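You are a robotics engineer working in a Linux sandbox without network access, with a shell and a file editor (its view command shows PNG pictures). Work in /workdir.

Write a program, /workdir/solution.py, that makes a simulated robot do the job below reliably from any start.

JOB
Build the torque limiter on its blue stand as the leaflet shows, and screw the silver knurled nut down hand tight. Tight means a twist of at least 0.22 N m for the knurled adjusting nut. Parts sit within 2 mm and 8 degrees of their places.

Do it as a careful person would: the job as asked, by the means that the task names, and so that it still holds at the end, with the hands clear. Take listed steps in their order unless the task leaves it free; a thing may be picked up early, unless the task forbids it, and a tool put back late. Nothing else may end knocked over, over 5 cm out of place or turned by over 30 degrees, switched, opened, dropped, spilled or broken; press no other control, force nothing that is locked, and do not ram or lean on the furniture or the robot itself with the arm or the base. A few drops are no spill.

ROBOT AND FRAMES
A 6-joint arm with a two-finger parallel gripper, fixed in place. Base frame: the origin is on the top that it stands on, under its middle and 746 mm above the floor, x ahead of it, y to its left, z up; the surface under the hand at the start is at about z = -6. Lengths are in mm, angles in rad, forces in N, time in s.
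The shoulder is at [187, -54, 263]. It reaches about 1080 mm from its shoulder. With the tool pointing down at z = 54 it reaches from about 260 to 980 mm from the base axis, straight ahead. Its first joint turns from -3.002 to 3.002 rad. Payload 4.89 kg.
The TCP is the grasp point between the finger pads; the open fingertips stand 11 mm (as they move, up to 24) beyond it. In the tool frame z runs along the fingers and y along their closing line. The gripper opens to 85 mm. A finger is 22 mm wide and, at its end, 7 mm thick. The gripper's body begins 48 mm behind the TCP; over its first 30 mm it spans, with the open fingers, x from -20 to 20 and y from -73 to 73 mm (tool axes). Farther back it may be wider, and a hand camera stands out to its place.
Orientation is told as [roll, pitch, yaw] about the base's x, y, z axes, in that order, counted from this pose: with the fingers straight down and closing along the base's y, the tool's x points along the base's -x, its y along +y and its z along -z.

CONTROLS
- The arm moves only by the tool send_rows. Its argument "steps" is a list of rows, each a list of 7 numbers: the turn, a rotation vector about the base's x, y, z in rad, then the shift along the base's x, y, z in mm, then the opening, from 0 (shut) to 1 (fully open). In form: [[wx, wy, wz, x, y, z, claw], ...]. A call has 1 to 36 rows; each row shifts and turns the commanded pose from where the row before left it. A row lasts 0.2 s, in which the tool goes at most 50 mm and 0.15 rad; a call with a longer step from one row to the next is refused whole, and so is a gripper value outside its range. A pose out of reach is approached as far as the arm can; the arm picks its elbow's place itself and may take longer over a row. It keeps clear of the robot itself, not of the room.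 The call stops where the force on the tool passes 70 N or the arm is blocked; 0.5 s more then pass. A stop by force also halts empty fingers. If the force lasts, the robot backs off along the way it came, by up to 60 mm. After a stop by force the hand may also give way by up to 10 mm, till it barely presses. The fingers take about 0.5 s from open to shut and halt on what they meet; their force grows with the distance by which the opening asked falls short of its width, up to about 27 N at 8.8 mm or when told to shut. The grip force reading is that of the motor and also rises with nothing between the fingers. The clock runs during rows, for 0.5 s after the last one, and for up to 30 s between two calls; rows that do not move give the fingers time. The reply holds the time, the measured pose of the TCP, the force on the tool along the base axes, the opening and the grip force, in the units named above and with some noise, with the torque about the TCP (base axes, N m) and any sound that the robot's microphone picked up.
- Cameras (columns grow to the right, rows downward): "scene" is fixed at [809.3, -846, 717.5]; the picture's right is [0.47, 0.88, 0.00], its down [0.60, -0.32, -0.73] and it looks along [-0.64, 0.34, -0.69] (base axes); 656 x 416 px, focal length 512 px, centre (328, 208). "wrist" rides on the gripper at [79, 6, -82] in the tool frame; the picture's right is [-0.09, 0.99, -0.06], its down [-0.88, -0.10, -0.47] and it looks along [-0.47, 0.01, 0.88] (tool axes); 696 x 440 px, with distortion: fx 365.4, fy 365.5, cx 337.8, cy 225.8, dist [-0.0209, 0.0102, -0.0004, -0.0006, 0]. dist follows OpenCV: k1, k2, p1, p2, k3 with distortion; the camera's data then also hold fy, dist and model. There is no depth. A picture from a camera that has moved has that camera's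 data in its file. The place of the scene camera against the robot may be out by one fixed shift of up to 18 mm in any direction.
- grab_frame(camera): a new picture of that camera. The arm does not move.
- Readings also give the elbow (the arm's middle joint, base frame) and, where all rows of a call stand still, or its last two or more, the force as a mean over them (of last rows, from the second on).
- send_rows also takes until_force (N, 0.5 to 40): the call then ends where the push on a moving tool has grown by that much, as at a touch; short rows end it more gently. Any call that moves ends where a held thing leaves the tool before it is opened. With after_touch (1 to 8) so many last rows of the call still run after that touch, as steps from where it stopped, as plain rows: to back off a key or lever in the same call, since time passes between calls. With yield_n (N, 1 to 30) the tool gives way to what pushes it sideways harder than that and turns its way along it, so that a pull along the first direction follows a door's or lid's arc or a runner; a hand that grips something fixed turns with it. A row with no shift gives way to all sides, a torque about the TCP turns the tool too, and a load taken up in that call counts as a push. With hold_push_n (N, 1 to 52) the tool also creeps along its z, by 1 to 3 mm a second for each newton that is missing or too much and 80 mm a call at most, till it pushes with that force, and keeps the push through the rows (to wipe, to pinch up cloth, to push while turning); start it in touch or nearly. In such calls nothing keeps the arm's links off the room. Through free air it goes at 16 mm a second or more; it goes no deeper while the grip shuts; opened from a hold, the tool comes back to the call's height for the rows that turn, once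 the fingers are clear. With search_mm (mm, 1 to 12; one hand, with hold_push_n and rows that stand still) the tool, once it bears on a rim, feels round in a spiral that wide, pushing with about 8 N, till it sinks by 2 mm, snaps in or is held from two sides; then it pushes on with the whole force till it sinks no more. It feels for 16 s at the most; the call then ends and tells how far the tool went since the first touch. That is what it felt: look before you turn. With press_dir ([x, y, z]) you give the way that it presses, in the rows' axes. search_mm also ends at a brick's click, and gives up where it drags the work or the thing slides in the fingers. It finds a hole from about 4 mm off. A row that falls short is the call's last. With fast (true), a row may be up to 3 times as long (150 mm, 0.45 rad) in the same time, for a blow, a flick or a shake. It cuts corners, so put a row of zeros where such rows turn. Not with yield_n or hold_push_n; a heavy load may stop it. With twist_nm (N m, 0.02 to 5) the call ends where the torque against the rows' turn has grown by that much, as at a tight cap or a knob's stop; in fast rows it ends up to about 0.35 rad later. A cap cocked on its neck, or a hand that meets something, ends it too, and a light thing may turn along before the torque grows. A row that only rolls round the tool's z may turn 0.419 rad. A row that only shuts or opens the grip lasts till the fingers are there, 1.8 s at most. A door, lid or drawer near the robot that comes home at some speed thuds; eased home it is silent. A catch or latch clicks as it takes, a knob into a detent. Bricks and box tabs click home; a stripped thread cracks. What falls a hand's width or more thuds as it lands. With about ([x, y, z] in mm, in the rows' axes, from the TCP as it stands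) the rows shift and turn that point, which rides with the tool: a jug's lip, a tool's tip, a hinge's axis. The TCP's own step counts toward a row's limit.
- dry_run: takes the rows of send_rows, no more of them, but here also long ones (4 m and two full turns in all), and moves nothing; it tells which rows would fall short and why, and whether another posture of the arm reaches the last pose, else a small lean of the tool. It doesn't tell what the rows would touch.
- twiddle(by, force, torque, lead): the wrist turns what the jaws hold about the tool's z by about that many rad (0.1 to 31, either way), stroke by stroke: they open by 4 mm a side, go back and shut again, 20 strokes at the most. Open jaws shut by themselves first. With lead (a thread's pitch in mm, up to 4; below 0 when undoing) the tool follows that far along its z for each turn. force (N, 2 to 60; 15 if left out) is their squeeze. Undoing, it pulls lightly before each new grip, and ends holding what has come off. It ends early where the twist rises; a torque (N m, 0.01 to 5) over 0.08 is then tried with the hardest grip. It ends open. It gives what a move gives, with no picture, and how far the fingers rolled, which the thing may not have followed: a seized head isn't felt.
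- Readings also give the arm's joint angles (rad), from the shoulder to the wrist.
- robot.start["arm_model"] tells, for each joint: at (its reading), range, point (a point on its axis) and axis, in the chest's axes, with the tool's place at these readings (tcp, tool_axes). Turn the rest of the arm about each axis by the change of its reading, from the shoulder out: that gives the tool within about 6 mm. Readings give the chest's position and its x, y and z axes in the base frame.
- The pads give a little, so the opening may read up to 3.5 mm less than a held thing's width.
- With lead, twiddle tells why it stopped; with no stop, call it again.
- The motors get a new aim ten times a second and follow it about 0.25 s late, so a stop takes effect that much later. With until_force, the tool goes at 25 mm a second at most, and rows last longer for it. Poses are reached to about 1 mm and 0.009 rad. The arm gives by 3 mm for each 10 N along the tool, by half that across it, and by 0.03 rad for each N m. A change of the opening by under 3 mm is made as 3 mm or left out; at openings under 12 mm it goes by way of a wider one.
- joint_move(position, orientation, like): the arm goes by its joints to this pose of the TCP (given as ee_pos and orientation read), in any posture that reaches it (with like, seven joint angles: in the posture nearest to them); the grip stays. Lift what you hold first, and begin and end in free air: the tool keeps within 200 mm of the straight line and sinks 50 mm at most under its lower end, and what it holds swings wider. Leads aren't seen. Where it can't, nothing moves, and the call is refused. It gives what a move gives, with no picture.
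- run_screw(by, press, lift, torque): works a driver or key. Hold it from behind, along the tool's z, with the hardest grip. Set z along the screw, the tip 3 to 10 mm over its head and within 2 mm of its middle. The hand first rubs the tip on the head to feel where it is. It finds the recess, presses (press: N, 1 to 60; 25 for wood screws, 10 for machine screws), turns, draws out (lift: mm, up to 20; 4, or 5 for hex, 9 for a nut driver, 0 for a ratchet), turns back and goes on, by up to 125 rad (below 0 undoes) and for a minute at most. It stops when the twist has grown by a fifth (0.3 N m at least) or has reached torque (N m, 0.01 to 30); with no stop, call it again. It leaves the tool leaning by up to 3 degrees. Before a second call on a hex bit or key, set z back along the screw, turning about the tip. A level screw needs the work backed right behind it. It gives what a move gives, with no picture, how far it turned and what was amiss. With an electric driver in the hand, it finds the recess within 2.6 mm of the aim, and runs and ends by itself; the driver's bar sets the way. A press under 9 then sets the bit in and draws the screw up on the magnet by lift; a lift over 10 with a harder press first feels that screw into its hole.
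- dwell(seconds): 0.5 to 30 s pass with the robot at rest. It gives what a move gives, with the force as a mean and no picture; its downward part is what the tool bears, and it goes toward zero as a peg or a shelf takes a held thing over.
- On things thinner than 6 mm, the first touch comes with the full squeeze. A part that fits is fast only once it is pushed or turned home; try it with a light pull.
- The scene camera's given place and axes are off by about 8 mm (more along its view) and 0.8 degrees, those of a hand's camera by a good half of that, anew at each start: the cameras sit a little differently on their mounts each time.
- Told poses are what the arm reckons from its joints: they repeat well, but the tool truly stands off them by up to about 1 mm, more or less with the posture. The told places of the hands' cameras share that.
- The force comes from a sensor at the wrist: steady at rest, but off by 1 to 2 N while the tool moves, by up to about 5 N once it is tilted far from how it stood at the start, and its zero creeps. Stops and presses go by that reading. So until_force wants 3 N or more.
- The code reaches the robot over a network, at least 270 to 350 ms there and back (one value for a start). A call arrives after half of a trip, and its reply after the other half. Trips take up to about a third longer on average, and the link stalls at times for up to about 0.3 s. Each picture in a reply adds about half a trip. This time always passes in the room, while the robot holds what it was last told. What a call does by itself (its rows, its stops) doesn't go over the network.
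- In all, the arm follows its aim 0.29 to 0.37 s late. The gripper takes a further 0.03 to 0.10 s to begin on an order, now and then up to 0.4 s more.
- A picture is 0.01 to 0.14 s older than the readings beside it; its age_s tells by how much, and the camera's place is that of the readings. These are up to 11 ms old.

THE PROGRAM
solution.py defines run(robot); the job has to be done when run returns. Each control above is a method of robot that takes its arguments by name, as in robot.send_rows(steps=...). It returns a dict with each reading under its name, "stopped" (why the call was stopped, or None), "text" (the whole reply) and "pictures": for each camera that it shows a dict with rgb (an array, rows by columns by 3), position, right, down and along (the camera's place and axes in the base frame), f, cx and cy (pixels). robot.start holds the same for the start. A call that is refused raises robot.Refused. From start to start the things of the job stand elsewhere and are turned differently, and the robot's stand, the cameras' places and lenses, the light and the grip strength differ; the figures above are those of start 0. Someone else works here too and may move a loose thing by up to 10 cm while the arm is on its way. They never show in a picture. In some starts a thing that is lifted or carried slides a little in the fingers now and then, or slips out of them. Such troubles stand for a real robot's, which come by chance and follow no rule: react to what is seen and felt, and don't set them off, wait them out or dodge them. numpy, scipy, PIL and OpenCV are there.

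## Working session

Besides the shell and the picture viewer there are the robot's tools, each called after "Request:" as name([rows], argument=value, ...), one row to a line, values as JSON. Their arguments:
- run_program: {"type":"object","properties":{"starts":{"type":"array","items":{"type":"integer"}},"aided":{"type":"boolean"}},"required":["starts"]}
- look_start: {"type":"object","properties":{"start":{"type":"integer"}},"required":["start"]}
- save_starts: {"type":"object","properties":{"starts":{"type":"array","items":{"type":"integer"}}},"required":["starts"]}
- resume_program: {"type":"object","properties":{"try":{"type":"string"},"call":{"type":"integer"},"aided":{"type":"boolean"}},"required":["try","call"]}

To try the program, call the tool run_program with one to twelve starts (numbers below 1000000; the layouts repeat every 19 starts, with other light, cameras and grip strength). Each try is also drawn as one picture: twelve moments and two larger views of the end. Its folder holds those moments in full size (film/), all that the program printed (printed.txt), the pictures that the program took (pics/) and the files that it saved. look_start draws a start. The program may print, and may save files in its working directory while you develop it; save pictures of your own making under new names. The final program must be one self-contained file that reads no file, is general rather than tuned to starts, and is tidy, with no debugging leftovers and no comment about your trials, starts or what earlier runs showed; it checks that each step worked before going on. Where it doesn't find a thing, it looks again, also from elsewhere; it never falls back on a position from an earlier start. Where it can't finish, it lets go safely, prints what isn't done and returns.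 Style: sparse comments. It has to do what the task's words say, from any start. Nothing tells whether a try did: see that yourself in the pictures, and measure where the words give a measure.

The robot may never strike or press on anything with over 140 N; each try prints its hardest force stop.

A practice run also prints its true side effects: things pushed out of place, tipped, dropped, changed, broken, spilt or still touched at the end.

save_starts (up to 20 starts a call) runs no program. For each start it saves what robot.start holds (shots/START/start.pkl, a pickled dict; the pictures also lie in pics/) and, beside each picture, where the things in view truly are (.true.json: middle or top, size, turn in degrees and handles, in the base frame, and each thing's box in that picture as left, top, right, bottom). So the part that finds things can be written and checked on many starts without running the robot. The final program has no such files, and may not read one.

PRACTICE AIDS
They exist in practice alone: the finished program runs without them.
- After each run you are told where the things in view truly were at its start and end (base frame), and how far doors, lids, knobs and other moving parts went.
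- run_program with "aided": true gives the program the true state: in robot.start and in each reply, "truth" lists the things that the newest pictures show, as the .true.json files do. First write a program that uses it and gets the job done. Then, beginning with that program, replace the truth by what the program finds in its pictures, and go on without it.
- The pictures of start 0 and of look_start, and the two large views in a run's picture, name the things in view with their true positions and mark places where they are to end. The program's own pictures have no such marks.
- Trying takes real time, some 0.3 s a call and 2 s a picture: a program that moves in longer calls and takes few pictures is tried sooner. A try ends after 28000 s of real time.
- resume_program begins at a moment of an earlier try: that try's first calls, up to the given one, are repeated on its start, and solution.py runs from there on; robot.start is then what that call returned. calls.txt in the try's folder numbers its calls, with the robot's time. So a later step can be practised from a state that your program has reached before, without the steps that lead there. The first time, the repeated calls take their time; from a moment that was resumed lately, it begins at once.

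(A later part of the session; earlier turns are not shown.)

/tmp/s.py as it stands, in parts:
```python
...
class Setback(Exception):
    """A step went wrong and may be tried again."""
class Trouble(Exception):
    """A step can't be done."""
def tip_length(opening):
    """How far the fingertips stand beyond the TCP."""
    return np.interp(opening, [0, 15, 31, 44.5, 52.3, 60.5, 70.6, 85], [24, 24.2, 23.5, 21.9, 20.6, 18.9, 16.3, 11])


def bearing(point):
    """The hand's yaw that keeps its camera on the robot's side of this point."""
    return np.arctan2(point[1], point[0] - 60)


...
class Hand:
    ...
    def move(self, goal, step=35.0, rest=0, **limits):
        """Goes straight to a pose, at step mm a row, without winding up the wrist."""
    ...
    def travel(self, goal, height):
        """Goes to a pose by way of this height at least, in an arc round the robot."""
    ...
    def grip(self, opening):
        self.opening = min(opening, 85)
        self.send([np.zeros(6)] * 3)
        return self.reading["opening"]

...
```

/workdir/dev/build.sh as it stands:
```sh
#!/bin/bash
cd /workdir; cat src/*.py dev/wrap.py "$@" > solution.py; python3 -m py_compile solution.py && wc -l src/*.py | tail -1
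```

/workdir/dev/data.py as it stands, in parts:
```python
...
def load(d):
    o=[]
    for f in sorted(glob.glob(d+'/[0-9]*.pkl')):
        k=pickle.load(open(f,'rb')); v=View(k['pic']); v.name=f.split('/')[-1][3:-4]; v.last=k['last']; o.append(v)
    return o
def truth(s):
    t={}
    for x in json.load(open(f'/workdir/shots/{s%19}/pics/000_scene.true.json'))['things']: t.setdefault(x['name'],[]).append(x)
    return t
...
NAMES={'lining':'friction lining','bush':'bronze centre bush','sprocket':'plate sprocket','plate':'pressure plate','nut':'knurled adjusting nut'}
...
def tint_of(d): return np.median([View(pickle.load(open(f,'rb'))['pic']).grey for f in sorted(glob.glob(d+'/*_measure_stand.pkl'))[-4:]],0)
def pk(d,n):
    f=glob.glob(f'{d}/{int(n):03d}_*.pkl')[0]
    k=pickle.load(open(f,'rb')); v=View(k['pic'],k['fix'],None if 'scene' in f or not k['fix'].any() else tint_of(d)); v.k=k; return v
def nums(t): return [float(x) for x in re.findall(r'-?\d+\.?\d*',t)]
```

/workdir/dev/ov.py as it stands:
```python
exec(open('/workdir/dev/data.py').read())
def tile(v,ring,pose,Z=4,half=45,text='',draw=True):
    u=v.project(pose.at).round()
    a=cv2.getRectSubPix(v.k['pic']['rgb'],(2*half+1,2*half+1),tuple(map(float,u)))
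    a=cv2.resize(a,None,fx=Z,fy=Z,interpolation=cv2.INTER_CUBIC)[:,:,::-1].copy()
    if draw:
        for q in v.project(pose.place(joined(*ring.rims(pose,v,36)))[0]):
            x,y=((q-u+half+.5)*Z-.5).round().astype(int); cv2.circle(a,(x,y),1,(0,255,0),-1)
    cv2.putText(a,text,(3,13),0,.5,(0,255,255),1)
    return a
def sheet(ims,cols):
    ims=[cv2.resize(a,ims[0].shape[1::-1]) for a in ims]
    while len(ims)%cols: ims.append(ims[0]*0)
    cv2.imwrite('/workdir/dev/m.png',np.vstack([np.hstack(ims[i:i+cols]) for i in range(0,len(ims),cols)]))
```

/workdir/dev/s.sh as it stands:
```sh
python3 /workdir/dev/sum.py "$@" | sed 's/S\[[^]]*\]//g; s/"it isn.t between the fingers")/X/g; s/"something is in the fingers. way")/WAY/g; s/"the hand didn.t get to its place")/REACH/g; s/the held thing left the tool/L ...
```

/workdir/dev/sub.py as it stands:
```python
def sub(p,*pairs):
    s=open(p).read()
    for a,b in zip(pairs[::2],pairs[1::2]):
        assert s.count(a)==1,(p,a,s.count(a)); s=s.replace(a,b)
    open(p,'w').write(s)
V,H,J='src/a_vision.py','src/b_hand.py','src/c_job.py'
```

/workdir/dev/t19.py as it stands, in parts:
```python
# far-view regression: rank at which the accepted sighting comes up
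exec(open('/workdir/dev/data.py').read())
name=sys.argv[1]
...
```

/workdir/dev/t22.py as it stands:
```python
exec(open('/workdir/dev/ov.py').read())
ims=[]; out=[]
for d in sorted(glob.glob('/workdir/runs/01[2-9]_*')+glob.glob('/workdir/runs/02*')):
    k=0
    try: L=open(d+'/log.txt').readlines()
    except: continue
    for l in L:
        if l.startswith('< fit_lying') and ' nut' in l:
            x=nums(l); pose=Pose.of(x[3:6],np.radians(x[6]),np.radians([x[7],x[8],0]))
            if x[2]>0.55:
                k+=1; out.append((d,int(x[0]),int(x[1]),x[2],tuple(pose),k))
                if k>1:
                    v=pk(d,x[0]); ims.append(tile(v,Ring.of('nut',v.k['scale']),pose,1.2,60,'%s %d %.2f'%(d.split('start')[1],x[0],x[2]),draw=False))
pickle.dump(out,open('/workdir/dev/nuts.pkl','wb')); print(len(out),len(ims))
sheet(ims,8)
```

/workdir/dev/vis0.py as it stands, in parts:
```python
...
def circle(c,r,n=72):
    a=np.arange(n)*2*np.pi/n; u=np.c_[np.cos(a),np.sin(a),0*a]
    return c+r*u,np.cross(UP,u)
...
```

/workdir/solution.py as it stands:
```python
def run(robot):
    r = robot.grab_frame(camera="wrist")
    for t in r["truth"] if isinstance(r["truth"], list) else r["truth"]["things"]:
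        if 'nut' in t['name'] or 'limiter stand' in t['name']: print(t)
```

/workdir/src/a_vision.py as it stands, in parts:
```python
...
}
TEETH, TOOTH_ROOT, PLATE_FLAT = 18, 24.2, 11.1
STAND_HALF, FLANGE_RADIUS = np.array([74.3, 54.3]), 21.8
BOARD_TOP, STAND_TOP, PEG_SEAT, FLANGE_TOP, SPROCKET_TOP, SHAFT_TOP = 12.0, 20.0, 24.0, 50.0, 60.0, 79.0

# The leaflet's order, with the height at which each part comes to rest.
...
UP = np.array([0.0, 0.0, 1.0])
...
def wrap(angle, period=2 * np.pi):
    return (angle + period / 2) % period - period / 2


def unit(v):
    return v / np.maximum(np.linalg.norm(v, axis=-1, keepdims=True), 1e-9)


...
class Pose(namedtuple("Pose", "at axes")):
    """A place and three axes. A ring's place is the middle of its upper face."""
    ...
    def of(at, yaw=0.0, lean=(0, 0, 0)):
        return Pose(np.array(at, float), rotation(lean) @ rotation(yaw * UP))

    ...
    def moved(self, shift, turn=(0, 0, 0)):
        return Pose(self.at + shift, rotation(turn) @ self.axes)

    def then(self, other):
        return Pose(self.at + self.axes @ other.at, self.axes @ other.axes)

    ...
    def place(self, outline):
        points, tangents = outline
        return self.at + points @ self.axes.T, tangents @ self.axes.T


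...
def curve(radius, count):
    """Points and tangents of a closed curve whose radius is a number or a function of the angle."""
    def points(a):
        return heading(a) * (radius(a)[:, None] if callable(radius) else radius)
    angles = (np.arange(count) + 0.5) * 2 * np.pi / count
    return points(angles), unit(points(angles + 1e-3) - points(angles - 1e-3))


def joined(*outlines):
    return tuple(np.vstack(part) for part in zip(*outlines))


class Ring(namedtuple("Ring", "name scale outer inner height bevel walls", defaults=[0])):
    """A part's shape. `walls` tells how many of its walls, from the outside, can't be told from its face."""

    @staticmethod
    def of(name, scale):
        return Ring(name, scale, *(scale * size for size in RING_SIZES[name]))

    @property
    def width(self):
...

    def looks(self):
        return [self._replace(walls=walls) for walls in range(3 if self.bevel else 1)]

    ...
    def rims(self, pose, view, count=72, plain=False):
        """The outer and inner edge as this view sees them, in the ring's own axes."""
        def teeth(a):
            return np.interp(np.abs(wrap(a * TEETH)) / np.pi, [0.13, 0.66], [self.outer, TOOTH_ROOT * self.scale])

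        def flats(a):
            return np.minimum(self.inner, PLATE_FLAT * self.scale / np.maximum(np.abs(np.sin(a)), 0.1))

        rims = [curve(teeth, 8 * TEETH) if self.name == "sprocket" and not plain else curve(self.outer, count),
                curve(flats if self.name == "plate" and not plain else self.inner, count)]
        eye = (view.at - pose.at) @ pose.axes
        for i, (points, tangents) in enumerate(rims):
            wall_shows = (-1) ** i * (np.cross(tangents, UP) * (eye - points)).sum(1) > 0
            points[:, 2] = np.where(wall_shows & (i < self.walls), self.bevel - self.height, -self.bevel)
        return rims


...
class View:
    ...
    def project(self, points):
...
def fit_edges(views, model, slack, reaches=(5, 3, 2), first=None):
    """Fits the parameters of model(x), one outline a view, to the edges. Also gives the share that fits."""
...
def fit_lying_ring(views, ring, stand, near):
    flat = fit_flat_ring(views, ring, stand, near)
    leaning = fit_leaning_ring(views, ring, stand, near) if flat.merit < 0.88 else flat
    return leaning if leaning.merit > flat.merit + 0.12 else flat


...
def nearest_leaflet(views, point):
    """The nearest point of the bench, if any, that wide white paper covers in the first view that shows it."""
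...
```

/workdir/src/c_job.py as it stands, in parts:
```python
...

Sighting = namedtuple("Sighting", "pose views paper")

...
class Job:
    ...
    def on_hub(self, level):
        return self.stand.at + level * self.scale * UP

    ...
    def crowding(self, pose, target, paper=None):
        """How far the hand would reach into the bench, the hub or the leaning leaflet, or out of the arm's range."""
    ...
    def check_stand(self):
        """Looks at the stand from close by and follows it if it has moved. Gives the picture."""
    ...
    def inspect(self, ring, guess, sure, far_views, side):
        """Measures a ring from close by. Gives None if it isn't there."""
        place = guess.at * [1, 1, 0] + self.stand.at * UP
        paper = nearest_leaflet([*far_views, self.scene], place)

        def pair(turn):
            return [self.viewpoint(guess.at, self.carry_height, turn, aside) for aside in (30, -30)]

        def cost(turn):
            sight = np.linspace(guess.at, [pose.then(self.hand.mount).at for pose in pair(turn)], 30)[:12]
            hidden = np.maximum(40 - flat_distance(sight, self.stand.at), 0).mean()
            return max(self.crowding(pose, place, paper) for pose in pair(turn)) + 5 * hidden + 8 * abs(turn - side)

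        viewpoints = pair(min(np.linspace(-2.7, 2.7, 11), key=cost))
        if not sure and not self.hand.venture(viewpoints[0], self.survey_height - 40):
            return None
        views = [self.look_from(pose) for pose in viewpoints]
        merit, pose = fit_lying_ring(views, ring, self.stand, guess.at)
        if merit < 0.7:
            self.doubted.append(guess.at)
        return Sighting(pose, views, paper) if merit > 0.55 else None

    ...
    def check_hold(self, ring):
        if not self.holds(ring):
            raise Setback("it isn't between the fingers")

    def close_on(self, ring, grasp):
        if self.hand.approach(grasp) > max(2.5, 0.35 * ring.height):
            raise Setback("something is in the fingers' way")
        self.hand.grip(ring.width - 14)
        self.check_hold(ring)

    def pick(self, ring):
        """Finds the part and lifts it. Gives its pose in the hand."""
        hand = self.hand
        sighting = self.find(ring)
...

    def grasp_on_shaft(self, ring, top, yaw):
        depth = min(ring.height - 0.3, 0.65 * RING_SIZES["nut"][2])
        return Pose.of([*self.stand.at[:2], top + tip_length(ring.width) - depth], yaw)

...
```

View /workdir/dev/m.png

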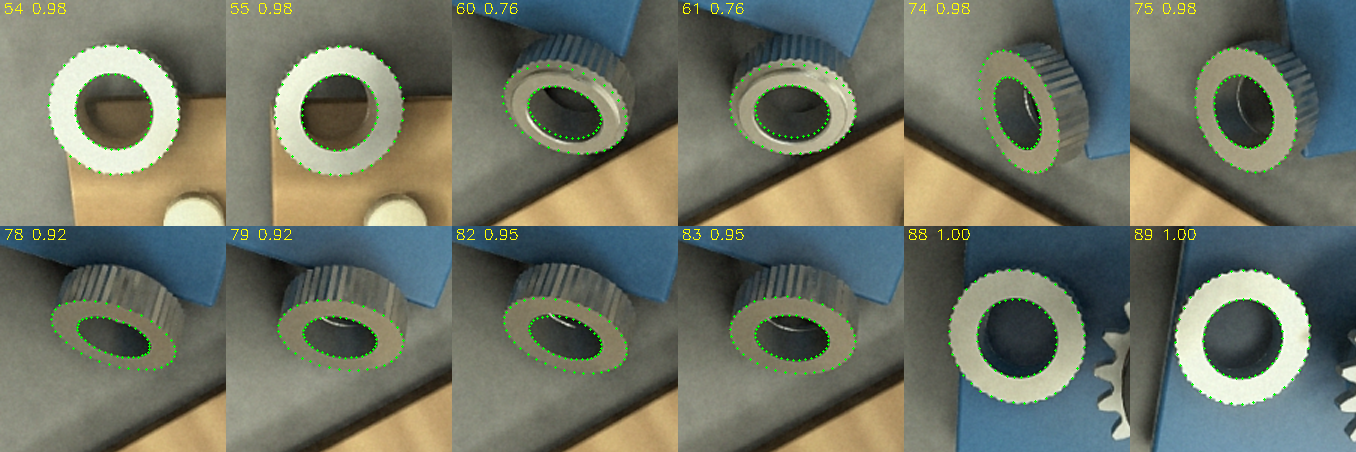

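```bash
cd /workdir && python3 - <<'EOF'
s=open('dev/data.py').read()
s=s.replace("None if 'scene' in f or not k['fix'].any() else tint_of(d)","None if 'scene' in f or not k['fix'].any() or not glob.glob(d+'/*_measure_stand.pkl') else tint_of(d)")
open('dev/data.py','w').write(s)
EOF
python3 dev/t22.py
```

```text
91 30
```

View /workdir/dev/m.png

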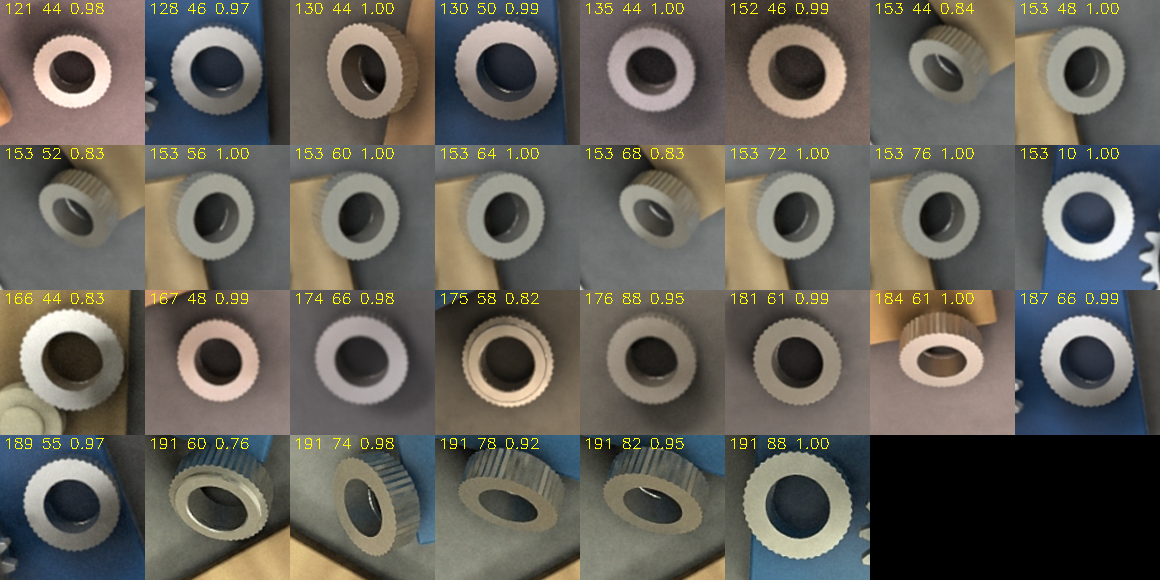

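```bash
cd /workdir && dev/s.sh 024_start175 | sed 's/.*| nut/nut/'; cat runs/024_start175/printed.txt | cut -c1-120; sed -n '/^> put_on  nut/,$p' runs/024_start175/log.txt | cut -c1-210 | head -50; echo; sed -n '/^> put_on  nut/,$p' runs/024_start174/log.txt | cut -c1-210 | head -30
```

```text
nut i 97 HOOK1/6 carry:X E-4.1 i 82 T2 h63(4.5 0.1 -3.1 p8) L1.3 tw tw tw tw! E-0.3 853s
The lining has to be taken again: it isn't between the fingers
The sprocket has to be taken again: it isn't between the fingers
The plate has to be taken again: it isn't between the fingers
The nut has to be taken again: it isn't between the fingers
The torque limiter is built and its nut is tight.
> put_on  nut 70.00 P([  4.3   0.1 -14. ] y28.5 l[0.4 7.5]) #290
     . 291 send [  0.    0.  -13.5] u9 t 636.9 [430.8, -260.5, 106.5] [-0.007, -0.131, -0.613] F [0.4, -0.8, 5.0] [0.13, 0.11, -0.01] o 44.5  
     . 292 send [0. 0. 0.] t 639.5 [430.8, -260.5, 106.5] [-0.007, -0.131, -0.613] F [0.4, -0.6, -0.1] [0.08, 0.04, -0.01] o 54.3  
< rel put_on 1.3
< put_on = 93.20
> screw_down  nut 91.89 #292
     . 293 send [ 4.8 -4.2  1.3] u15 t 640.8 [435.5, -264.4, 105.1] [0.0, -0.001, -0.612] F [-0.2, -0.5, -0.5] [0.07, -0.02, 0.01] o 54.3  
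     . 294 send [-0.3  0.1  0. ] u20 t 642.0 [435.6, -264.6, 105.1] [0.0, -0.001, -0.612] F [-0.5, -0.2, -0.6] [0.02, -0.07, 0.01] o 54.3  
     . 295 send [-0.3  0.3  0. ] u20 t 643.2 [434.9, -263.9, 105.3] [0.0, -0.001, -0.612] F [-0.2, -0.4, -0.6] [0.06, -0.03, -0.01] o 54.3  
     . 296 twid  b10 f20 t0.35 l1.58 t 686.3 [434.6, -263.6, 104.8] [-0.007, -0.009, -1.189] F [-0.2, -0.4, 0.0] [0.07, -0.03, 0.0] o 66.3  10.001
     . 297 send [ 0.5 -0.6  0.7] u15 t 688.3 [434.6, -264.2, 105.2] [-0.001, 0.005, -0.612] F [0.0, -0.4, -0.3] [0.06, 0.01, 0.0] o 66.3  
     . 298 send [0.4 0.  0. ] u20 t 689.5 [435.5, -264.1, 105.2] [-0.001, 0.003, -0.612] F [0.1, -0.9, -0.1] [0.14, 0.02, 0.0] o 66.3  
     . 299 twid  b10 f20 t0.35 l1.58 t 732.7 [434.6, -262.3, 102.0] [-0.014, 0.004, -1.185] F [0.2, -0.6, -0.2] [0.11, 0.02, 0.0] o 66.3  10.001
     . 300 send [ 0.5 -1.9  3.5] u15 t 734.7 [435.1, -264.6, 105.6] [-0.001, -0.002, -0.609] F [0.2, 0.1, -0.1] [0.0, 0.04, -0.02] o 66.3  
     . 301 send [0.  0.3 0. ] u20 t 735.9 [435.1, -264.5, 105.8] [-0.001, -0.002, -0.611] F [0.3, 0.2, 0.0] [0.0, 0.04, -0.01] o 66.3  
     . 302 twid  b10 f20 t0.35 l1.58 t 778.8 [434.5, -262.4, 103.1] [-0.005, -0.012, -1.178] F [0.5, -0.6, -0.1] [0.08, 0.07, -0.01] o 66.3  10.001
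     . 303 send [ 0.6 -1.8  2.4] u15 t 780.8 [435.3, -264.2, 105.7] [0.005, 0.007, -0.614] F [0.4, 0.2, -0.4] [-0.02, 0.06, 0.0] o 66.3  
     . 304 twid  b10 f20 t0.35 l1.58 t 797.6 [434.8, -262.4, 105.3] [-0.007, 0.0, -1.902] F [-0.1, -0.6, -0.5] [0.11, -0.02, 0.0] o 66.3 the twist at the wrist rose to the tor 2.094
< screw_down = True
> press_on  nut 70.00 93.20 #304
     . 305 send [ 0.   0.  16.5] t 798.8 [434.3, -262.1, 121.7] [-0.007, 0.0, -1.902] F [-0.1, -0.2, -0.5] [0.05, -0.01, -0.01] o 66.3  
     . 306 send [ 0.5 -1.9  0. ] t 800.2 [434.8, -264.1, 121.6] [-0.007, 0.0, -1.902] F [0.2, 0.1, -0.6] [-0.01, 0.02, -0.01] o 66.3  
     . 307 send [0. 0. 0.] t 802.0 [434.7, -264.1, 121.6] [0.0, 0.005, -1.902] F [-0.1, 0.0, -0.2] [0.01, -0.02, -0.01] o 29.6  
     . 308 send [ 0.3 -0.1  0. ] u20 t 803.2 [434.7, -264.1, 121.6] [0.0, 0.005, -1.902] F [-0.3, 0.0, -0.5] [0.01, -0.05, -0.01] o 29.6  
     . 309 send [ 0.3 -0.1  0. ] u20 t 804.4 [435.8, -263.9, 121.6] [0.0, 0.005, -1.902] F [0.0, -0.3, -0.3] [0.05, 0.0, -0.01] o 29.6  
     . 310 send [-0.5 -0.2  0. ] u20 t 805.6 [434.9, -264.9, 121.5] [0.0, 0.005, -1.902] F [-0.1, -0.3, -0.5] [0.06, -0.01, 0.0] o 29.6  
     . 311 send [0.2 0.5 0. ] u20 t 806.8 [435.1, -264.6, 121.5] [0.0, 0.005, -1.902] F [0.2, -0.2, -0.6] [0.05, 0.04, 0.0] o 29.6  
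     . 312 send [ 0.   0.  -9.6] u5 t 809.5 [435.2, -264.0, 115.2] [0.0, 0.005, -1.902] F [0.0, -0.9, 0.2] [0.12, 0.0, 0.01] o 29.6 row 10: F changed by as much as was as 
     . 313 send [ 0.   0.  -2.5] u30 t 811.5 [435.2, -264.1, 115.1] [0.0, 0.005, -1.902] F [-0.6, 0.5, 5.3] [0.1, 0.05, 0.01] o 29.6  
< rel press_on -0.3
< press_on = 91.54
> withdraw  #313
     . 314 send [ 0.   0.  89.1] t 813.1 [434.9, -263.7, 201.7] [0.002, 0.005, -1.902] F [0.1, -0.1, -0.6] [0.05, 0.02, -0.01] o 29.6  
real time 852.9928166866302

> put_on  nut 70.00 P([ 0.8 -0.2 -9.3] y-63.8 l[ 0.2 -0.3]) #324
     . 325 send [  0.    0.  -13.5] u9 t 749.2 [113.0, 827.5, 101.2] [0.0, 0.003, 1.508] F [-0.4, -0.1, 0.2] [0.0, 0.02, 0.03] o 43.5 row 13: F changed by as much as was as 
     . 326 send [0. 0. 0.] t 751.0 [113.7, 826.6, 101.2] [0.0, 0.003, 1.508] F [0.3, -0.2, -0.4] [0.0, 0.04, 0.01] o 54.7  
< rel put_on 5.4
< put_on = 91.90
> screw_down  nut 86.46 #326
     . 327 send [ 0.4  1.3 -1.2] u15 t 752.1 [113.9, 827.9, 99.8] [0.0, 0.003, 1.508] F [0.3, 0.2, 0.0] [-0.05, 0.03, 0.01] o 54.7  
     . 328 send [-0.5 -0.2  0. ] u20 t 753.4 [112.9, 827.3, 100.4] [0.0, 0.003, 1.508] F [-0.1, 0.1, -0.8] [-0.03, -0.01, 0.01] o 54.7  
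     . 329 twid  b10 f20 t0.35 l1.59 t 795.6 [113.0, 827.6, 99.2] [-0.012, -0.009, 0.928] F [0.7, 0.1, -0.6] [-0.04, 0.09, 0.01] o 64.8  10.001
     . 330 send [ 0.1 -0.1  0.8] u15 t 797.6 [113.2, 827.8, 99.9] [0.003, 0.002, 1.505] F [0.2, -0.3, -1.2] [0.02, 0.03, 0.0] o 64.8  
     . 331 twid  b10 f20 t0.35 l1.59 t 839.4 [113.7, 828.1, 97.7] [0.009, 0.009, 0.925] F [0.4, 0.3, -0.5] [-0.07, 0.05, 0.0] o 64.8  10.001
     . 332 send [-0.6 -0.6  2.3] u15 t 841.5 [113.0, 828.1, 100.3] [0.002, -0.002, 1.51] F [-0.1, 0.5, -1.1] [-0.09, -0.02, 0.0] o 64.8  
     . 333 send [ 0.1 -0.4  0. ] u20 t 842.7 [113.1, 828.2, 100.1] [0.002, 0.0, 1.508] F [-0.2, 0.0, -1.2] [-0.02, -0.04, 0.0] o 64.8  
     . 334 send [ 0.  -0.5  0. ] u20 t 843.9 [113.9, 827.3, 100.2] [0.002, 0.0, 1.508] F [-0.1, -0.2, -1.2] [0.01, -0.02, 0.0] o 64.8  
     . 335 send [-0.5  0.2  0. ] u20 t 845.0 [112.9, 826.8, 100.1] [0.002, 0.0, 1.508] F [0.4, 0.0, -1.6] [-0.02, 0.07, 0.01] o 64.8  
     . 336 send [0.2 0.5 0. ] u20 t 846.3 [112.4, 827.6, 99.9] [0.002, 0.0, 1.508] F [-0.4, -0.1, -1.2] [-0.01, -0.06, 0.01] o 64.8  
     . 337 twid  b10 f20 t0.35 l1.59 t 874.2 [112.9, 827.7, 99.6] [-0.002, -0.002, 1.472] F [0.2, -0.3, -0.7] [0.02, 0.02, 0.02] o 65.3 the twist at the wrist rose to the tor 3.962
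< screw_down = True
> press_on  nut 70.00 91.90 #337
     . 338 send [ 0.   0.  20.9] t 875.5 [113.0, 827.3, 120.1] [-0.002, -0.002, 1.472] F [-0.1, 0.6, -1.1] [-0.1, -0.02, -0.01] o 65.3  
     . 339 send [ 0.2 -0.   0.1] t 876.9 [113.0, 827.3, 120.5] [-0.002, -0.002, 1.472] F [-0.2, 0.2, -1.5] [-0.05, -0.04, 0.0] o 65.3  
     . 340 send [0. 0. 0.] t 878.6 [113.0, 827.3, 120.4] [-0.002, -0.002, 1.472] F [-0.2, 0.4, -1.4] [-0.07, -0.04, 0.0] o 30.1  
     . 341 send [  0.    0.  -13.9] u5 t 882.7 [113.0, 827.3, 109.4] [-0.002, 0.0, 1.472] F [0.1, -0.4, 0.5] [-0.01, 0.02, 0.02] o 30.1 row 16: F changed by as much as was as 
     . 342 send [ 0.   0.  -2.5] u30 t 884.8 [113.1, 827.4, 109.4] [0.0, 0.0, 1.472] F [0.2, -1.2, 3.7] [-0.06, 0.06, 0.02] o 30.1  
< rel press_on -0.6
< press_on = 85.86
> withdraw  #342
     . 343 send [ 0.   0.  89.7] t 886.3 [112.9, 827.4, 196.9] [-0.002, -0.002, 1.472] F [0.0, 0.0, -1.2] [-0.01, -0.01, -0.01] o 30.1  
real time 915.0305283069611
```

View /workdir/runs/024_start175/film.png

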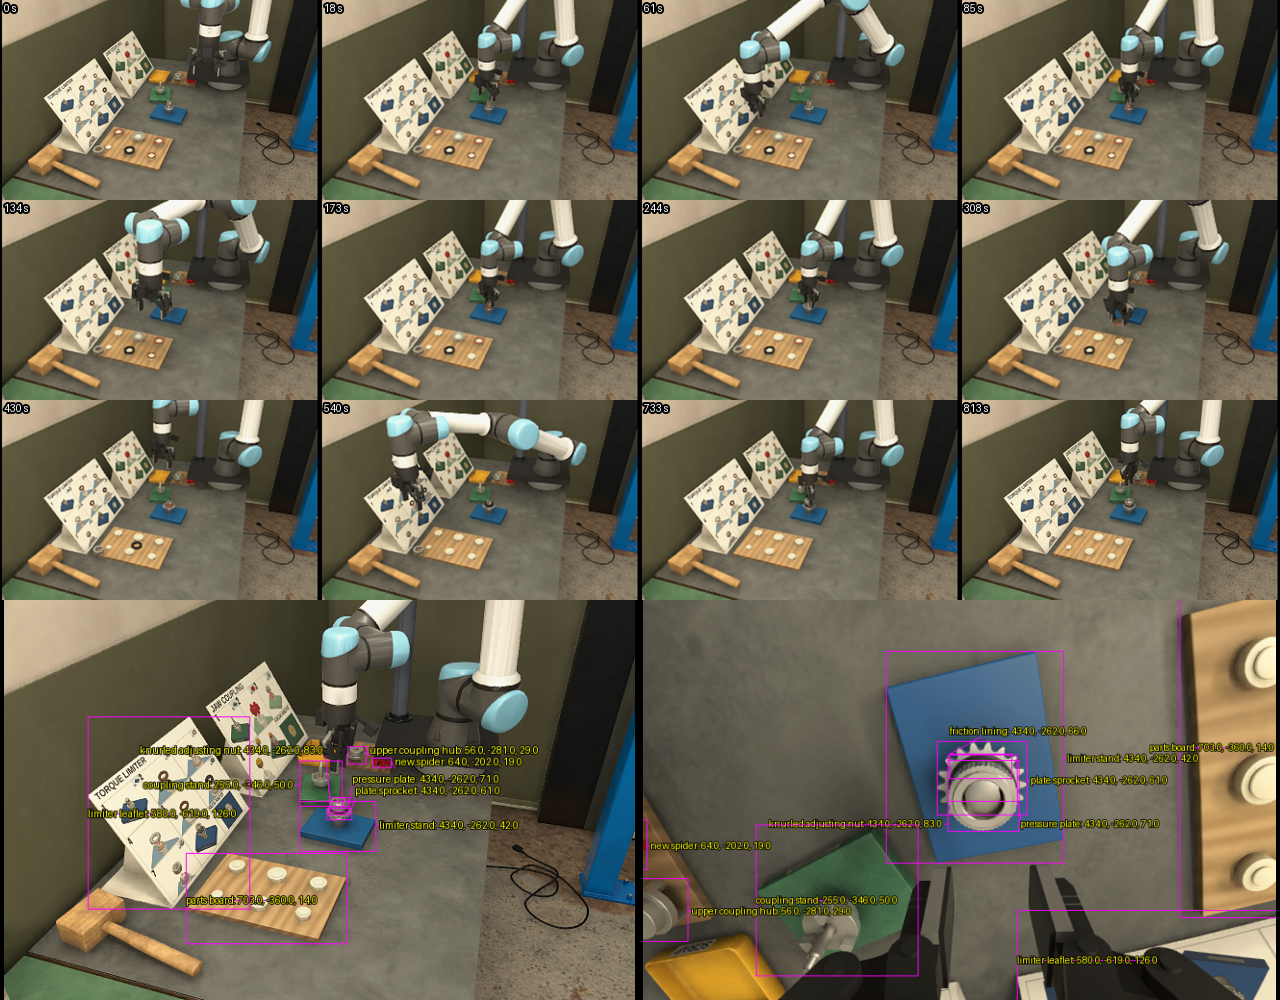

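```bash
cd /workdir && cat > dev/t23.py <<'EOF'
exec(open('/workdir/dev/ov.py').read())
ims=[]
for d,a,b,m,pose,k in pickle.load(open('/workdir/dev/nuts.pkl','rb')):
    if (d[-3:],a) not in (('175',58),('191',60)): continue
    vs=[pk(d,a),pk(d,b)]; s=vs[0].k['scale']; pose=Pose(*pose); nut=Ring.of('nut',s)
    def model(x):
        o=[(p+z*UP,t) for (p,t),z in ((curve(nut.outer,72),-(2.5+x[5])*s),(curve((18+x[6])*s,72),0),(curve((13.3+x[7])*s,72),0))]
        return [pose.moved(x[:3]+1.5*pose.normal,[x[3],x[4],0]).place(joined(*o))]*2
    x,sh=fit_edges(vs,model,[2,2,3,.1,.1,2,1,1],(3,2,1.5)); print(x,sh,s,pose.at[2]-vs[0].k['stand'][0][2])
    for v in vs:
        Z=3;half=55; t=tile(v,nut,pose,Z,half,draw=False); u=v.project(pose.at).round()
        for q in v.project(model(x)[0][0][::2]):
            xx,yy=((q-u+half+.5)*Z-.5).round().astype(int); cv2.circle(t,(xx,yy),1,(0,255,0),-1)
        ims.append(t)
sheet(ims,4)
EOF
python3 dev/t23.py
```

```text
[ 0.19 -0.11  0.71  0.01  0.02 -0.35 -0.59 -0.35] 0.9745370370370371 1.0504554772526262 12.153874397038699
[ 0.04  0.24 -0.59 -0.04 -0.07 -0.03 -0.12 -0.71] 0.9143518518518519 1.0522999885861006 23.585032431635284
```

View /workdir/dev/m.png

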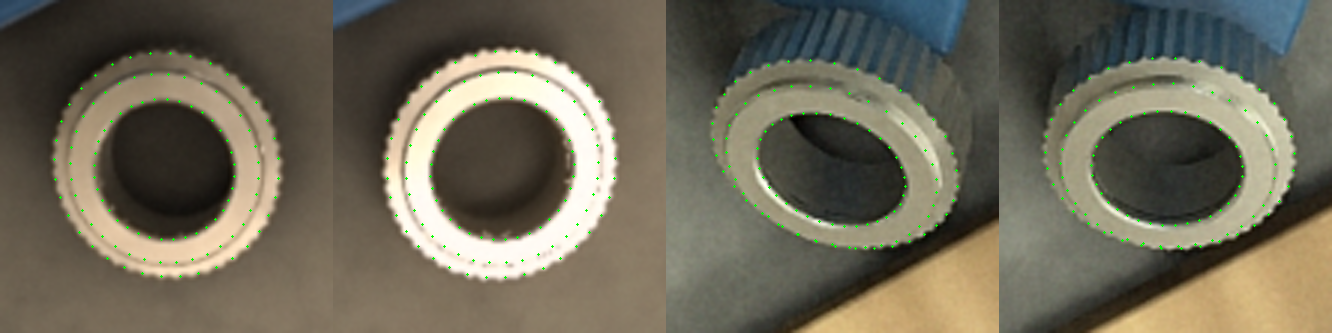

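```bash
cd /workdir && cp -r src /tmp/src_before_flip && cat > /tmp/e.py <<'EOF'
exec(open('dev/sub.py').read())
sub(V,
'''TEETH, TOOTH_ROOT, PLATE_FLAT = 18, 24.2, 11.1
''','''TEETH, TOOTH_ROOT, PLATE_FLAT = 18, 24.2, 11.1
# The edges on the nut's underside, where a narrower boss bears on the plate: radius and depth.
NUT_UNDERSIDE = ((20.9, 2.3), (12.8, 0.0), (17.7, 0.0))
''',
'''"name scale outer inner height bevel walls", defaults=[0])):''','''"name scale outer inner height bevel walls upturned", defaults=[0, False])):''',
'''    def looks(self):
''','''    def ways_up(self):
        return [self, self._replace(upturned=True)] if self.name == "nut" else [self]

    def looks(self):
''',
'''        rims = [curve(teeth, 8''','''        if self.upturned:
            return [Pose.of(-depth * self.scale * UP).place(curve(radius * self.scale, count))
                    for radius, depth in NUT_UNDERSIDE]
        rims = [curve(teeth, 8''')
EOF
python3 /tmp/e.py; cat > dev/t24.py <<'EOF'
exec(open('/workdir/dev/ov.py').read())
from multiprocessing import Pool
def f(r):
    d,a,b,m,pose,k=r
    vs=[pk(d,a),pk(d,b)]; s=vs[0].k['scale']; pose=Pose(*pose); nut=Ring.of('nut',s); st=Pose(*vs[0].k['stand'])
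    fs=[fit_lying_ring(vs,r,st,pose.at) for r in nut.ways_up()]
    return '%s:%d %.2f/%.2f z%.0f/%.0f t%.0f/%.0f'%(d[-3:],a,fs[0].merit,fs[1].merit,*[x.pose.at[2]-st.at[2] for x in fs],*[np.degrees(x.pose.tilt) for x in fs]), fs[0].merit-fs[1].merit
cv2.setNumThreads(1)
with Pool(2) as p: R=p.map(f,pickle.load(open('/workdir/dev/nuts.pkl','rb')))
for t,x in sorted(R,key=lambda r:r[1])[:16]: print(t,'%.2f'%x)
EOF
time python3 dev/t24.py
cat > dev/t25.py <<'EOF'
exec(open('/workdir/dev/data.py').read())
for s in range(19):
    t=truth(s); st=t['limiter stand'][0]; c=np.array(st['centre']); b=bearing(c)
    sc=pickle.load(open(f'/workdir/shots/{s}/start.pkl','rb'))['pictures']['scene']['position']
    def rel(p): d=np.array(p)-c; return '%4.0f@%4.0f'%(np.hypot(*d[:2]),np.degrees(wrap(np.arctan2(d[1],d[0])-b)))
    print(s,'r%.0f'%np.hypot(c[0]-60,c[1]),'axis%4.0f'%np.degrees(wrap(np.radians(st['yaw'])-b,np.pi)),'scene',rel(sc),'board',rel(np.mean([x['centre'] for n in list(NAMES.values())[:4] for x in t[n]],0)),*[n[:10]+' '+rel(t[n][0]['centre']) for n in ('limiter leaflet','coupling stand') if n in t])
EOF
python3 dev/t25.py
```

```text
191:60 0.76/0.87 z24/24 t36/32 -0.11
175:58 0.83/0.91 z12/17 t2/0 -0.08
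166:44 0.84/0.62 z29/29 t0/0 0.22
144:40 1.00/0.77 z16/16 t0/0 0.23
186:42 1.00/0.76 z16/16 t0/0 0.24
937:40 0.99/0.75 z16/16 t0/0 0.25
191:54 0.98/0.73 z29/29 t0/0 0.25
175:51 0.97/0.71 z29/29 t0/0 0.26
163:40 0.99/0.73 z16/16 t0/0 0.26
164:42 1.00/0.74 z15/15 t0/0 0.26
159:40 0.97/0.71 z15/15 t0/0 0.26
145:42 1.00/0.73 z15/15 t0/0 0.27
165:40 1.00/0.73 z30/30 t0/0 0.27
131:44 1.00/0.73 z15/15 t0/0 0.27
121:44 0.98/0.70 z15/15 t0/0 0.28
169:40 1.00/0.71 z15/15 t0/0 0.28
0 r538 axis  82 scene  711@  51 board  258@  41 limiter le  345@ -28 coupling s  187@-139
1 r539 axis  72 scene  674@  39 board  224@  15 coupling s  190@-122
2 r795 axis  71 scene  706@ -38 board  198@-169
3 r830 axis -35 scene 1133@-140 board  257@ 174
4 r457 axis -64 scene  772@  42 board  273@  19 coupling s  197@-120
5 r815 axis  25 scene  598@ -38 board  199@-177
6 r870 axis  74 scene  495@ -44 board  210@-167 limiter le  289@ 116
7 r491 axis  -3 scene  681@  54 board  194@  16
8 r799 axis  80 scene  875@-141 board  234@-142 limiter le  305@ 117
9 r870 axis -45 scene  705@ -40 board  232@-171
10 r447 axis  -8 scene  600@  54 board  210@  24 limiter le  374@ -42 coupling s  222@-136
11 r563 axis -88 scene  598@  62 board  188@  34 limiter le  304@ -33 coupling s  202@-142
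12 r425 axis -25 scene 1281@  69 board  241@  19 limiter le  403@ -47 coupling s  236@-122
13 r507 axis  -8 scene  757@  61 board  215@  34 limiter le  303@ -36 coupling s  206@-151
14 r828 axis -88 scene  607@ -43 board  275@-147
15 r453 axis -40 scene  868@  69 board  189@  46
16 r821 axis -79 scene  611@ -65 board  221@ 178 limiter le  310@ 109
17 r851 axis  34 scene  443@ -22 board  249@-164
18 r881 axis -71 scene  519@ -33 board  247@-169 limiter le  311@ 126
real	1m18.887s
user	2m29.633s
sys	0m2.720s
```

```bash
cd /workdir && cat > /tmp/e.py <<'EOF'
exec(open('dev/sub.py').read())
sub(J,
'''"pose views paper")''','''"pose upturned views paper")''',
'''        merit, pose = fit_lying_ring(views, ring, self.stand, guess.at)
''','''        fits = {way: fit_lying_ring(views, way, self.stand, guess.at) for way in ring.ways_up()}
        way = max(fits, key=lambda way: fits[way].merit + 0.07 * way.upturned)
        merit, pose = fits[way]
''',
'''Sighting(pose, views, paper)''','''Sighting(pose, way.upturned, views, paper)''',
'''        self.check_hold(ring)
        return Pose.of(held.at * [1, 0, 1]''','''        self.check_hold(ring)
        if sighting.upturned:
            self.turn_over(ring)
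            raise Setback("it lay upside down and was turned over")
        return Pose.of(held.at * [1, 0, 1]''',
'''    def grasp_on_shaft(self''','''    def turn_over(self, nut):
        """Turns the held nut over on a corner of the stand's foot: on to its rim, and from there on to its boss."""
        hand, leans = self.hand, (-0.4, 1.05)
        paper = nearest_leaflet([self.check_stand(), self.scene], self.stand.at)

        def grasp(spot, lean, height):
            return spot.then(Pose.of(height * UP, 0, (0, lean, 0))).then(Pose.of((tip_length(nut.width) - 4) * UP))

        def cost(spot):
            return (max(self.crowding(grasp(spot, lean, 10), self.stand.at, paper) for lean in leans)
                    + 100 * (abs(wrap(spot.yaw - bearing(spot.at))) > 2.9)
                    - 10 * spot.axes[:, 0] @ unit(self.scene.at - spot.at))

        corners = [np.r_[(STAND_HALF * self.scale - 20) * signs, 0] for signs in product((-1, 1), (-1, 1))]
        spot = min((Pose(self.on_hub(STAND_TOP), self.stand.axes).then(Pose.of(at, np.arctan2(at[1], at[0]) + turn))
                    for at in corners for turn in (-0.3, 0, 0.3)), key=cost)
        hand.travel(grasp(spot, 0, 70), self.carry_height)
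        hand.move(grasp(spot, 0, nut.height / 2), 3, until_force=8)
        hand.grip(nut.width + 10)
        for height in (nut.height / 2 + 0.5, nut.outer - 3):
            hand.move(grasp(spot, leans[0], height + 4), until_force=10)
            self.close_on(nut, grasp(spot, leans[0], height))
            hand.move(grasp(spot, leans[0], 35), 5)
            if hand.move(grasp(spot, leans[1], 35), until_force=10):
                hand.move(grasp(spot, 0, 35))
                raise Setback("there is no room to turn it over")
            hand.move(grasp(spot, leans[1], 10), 2, until_force=5)
            hand.grip(nut.width + 10)
        hand.move(grasp(spot, 0, 70))

    def grasp_on_shaft(self''')
EOF
python3 /tmp/e.py; cat > dev/h_flip.py <<'EOF'

STACK = STACK[-1:]
_F = dict(n=0)
_find = Job.find
def find(self, ring):
    s = _find(self, ring); _F['n'] += 1
    t = _S['truth']; t = t['things'] if isinstance(t, dict) else t or []
    print('seen upturned', s.upturned, 'tilt %.0f' % np.degrees(s.pose.tilt), 'truth', [(x['tilt'], ((np.array(x['centre']) - self.stand.at) @ self.stand.axes).round().tolist()) for x in t if 'nut' in x['name']])
    if _F['n'] > 1 and not s.upturned and s.pose.tilt < 0.5: raise Trouble('test over')
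    return s._replace(upturned=True) if _F['n'] == 1 else s
Job.find = find
EOF
dev/build.sh dev/h_flip.py
```

```text
 1185 total
```

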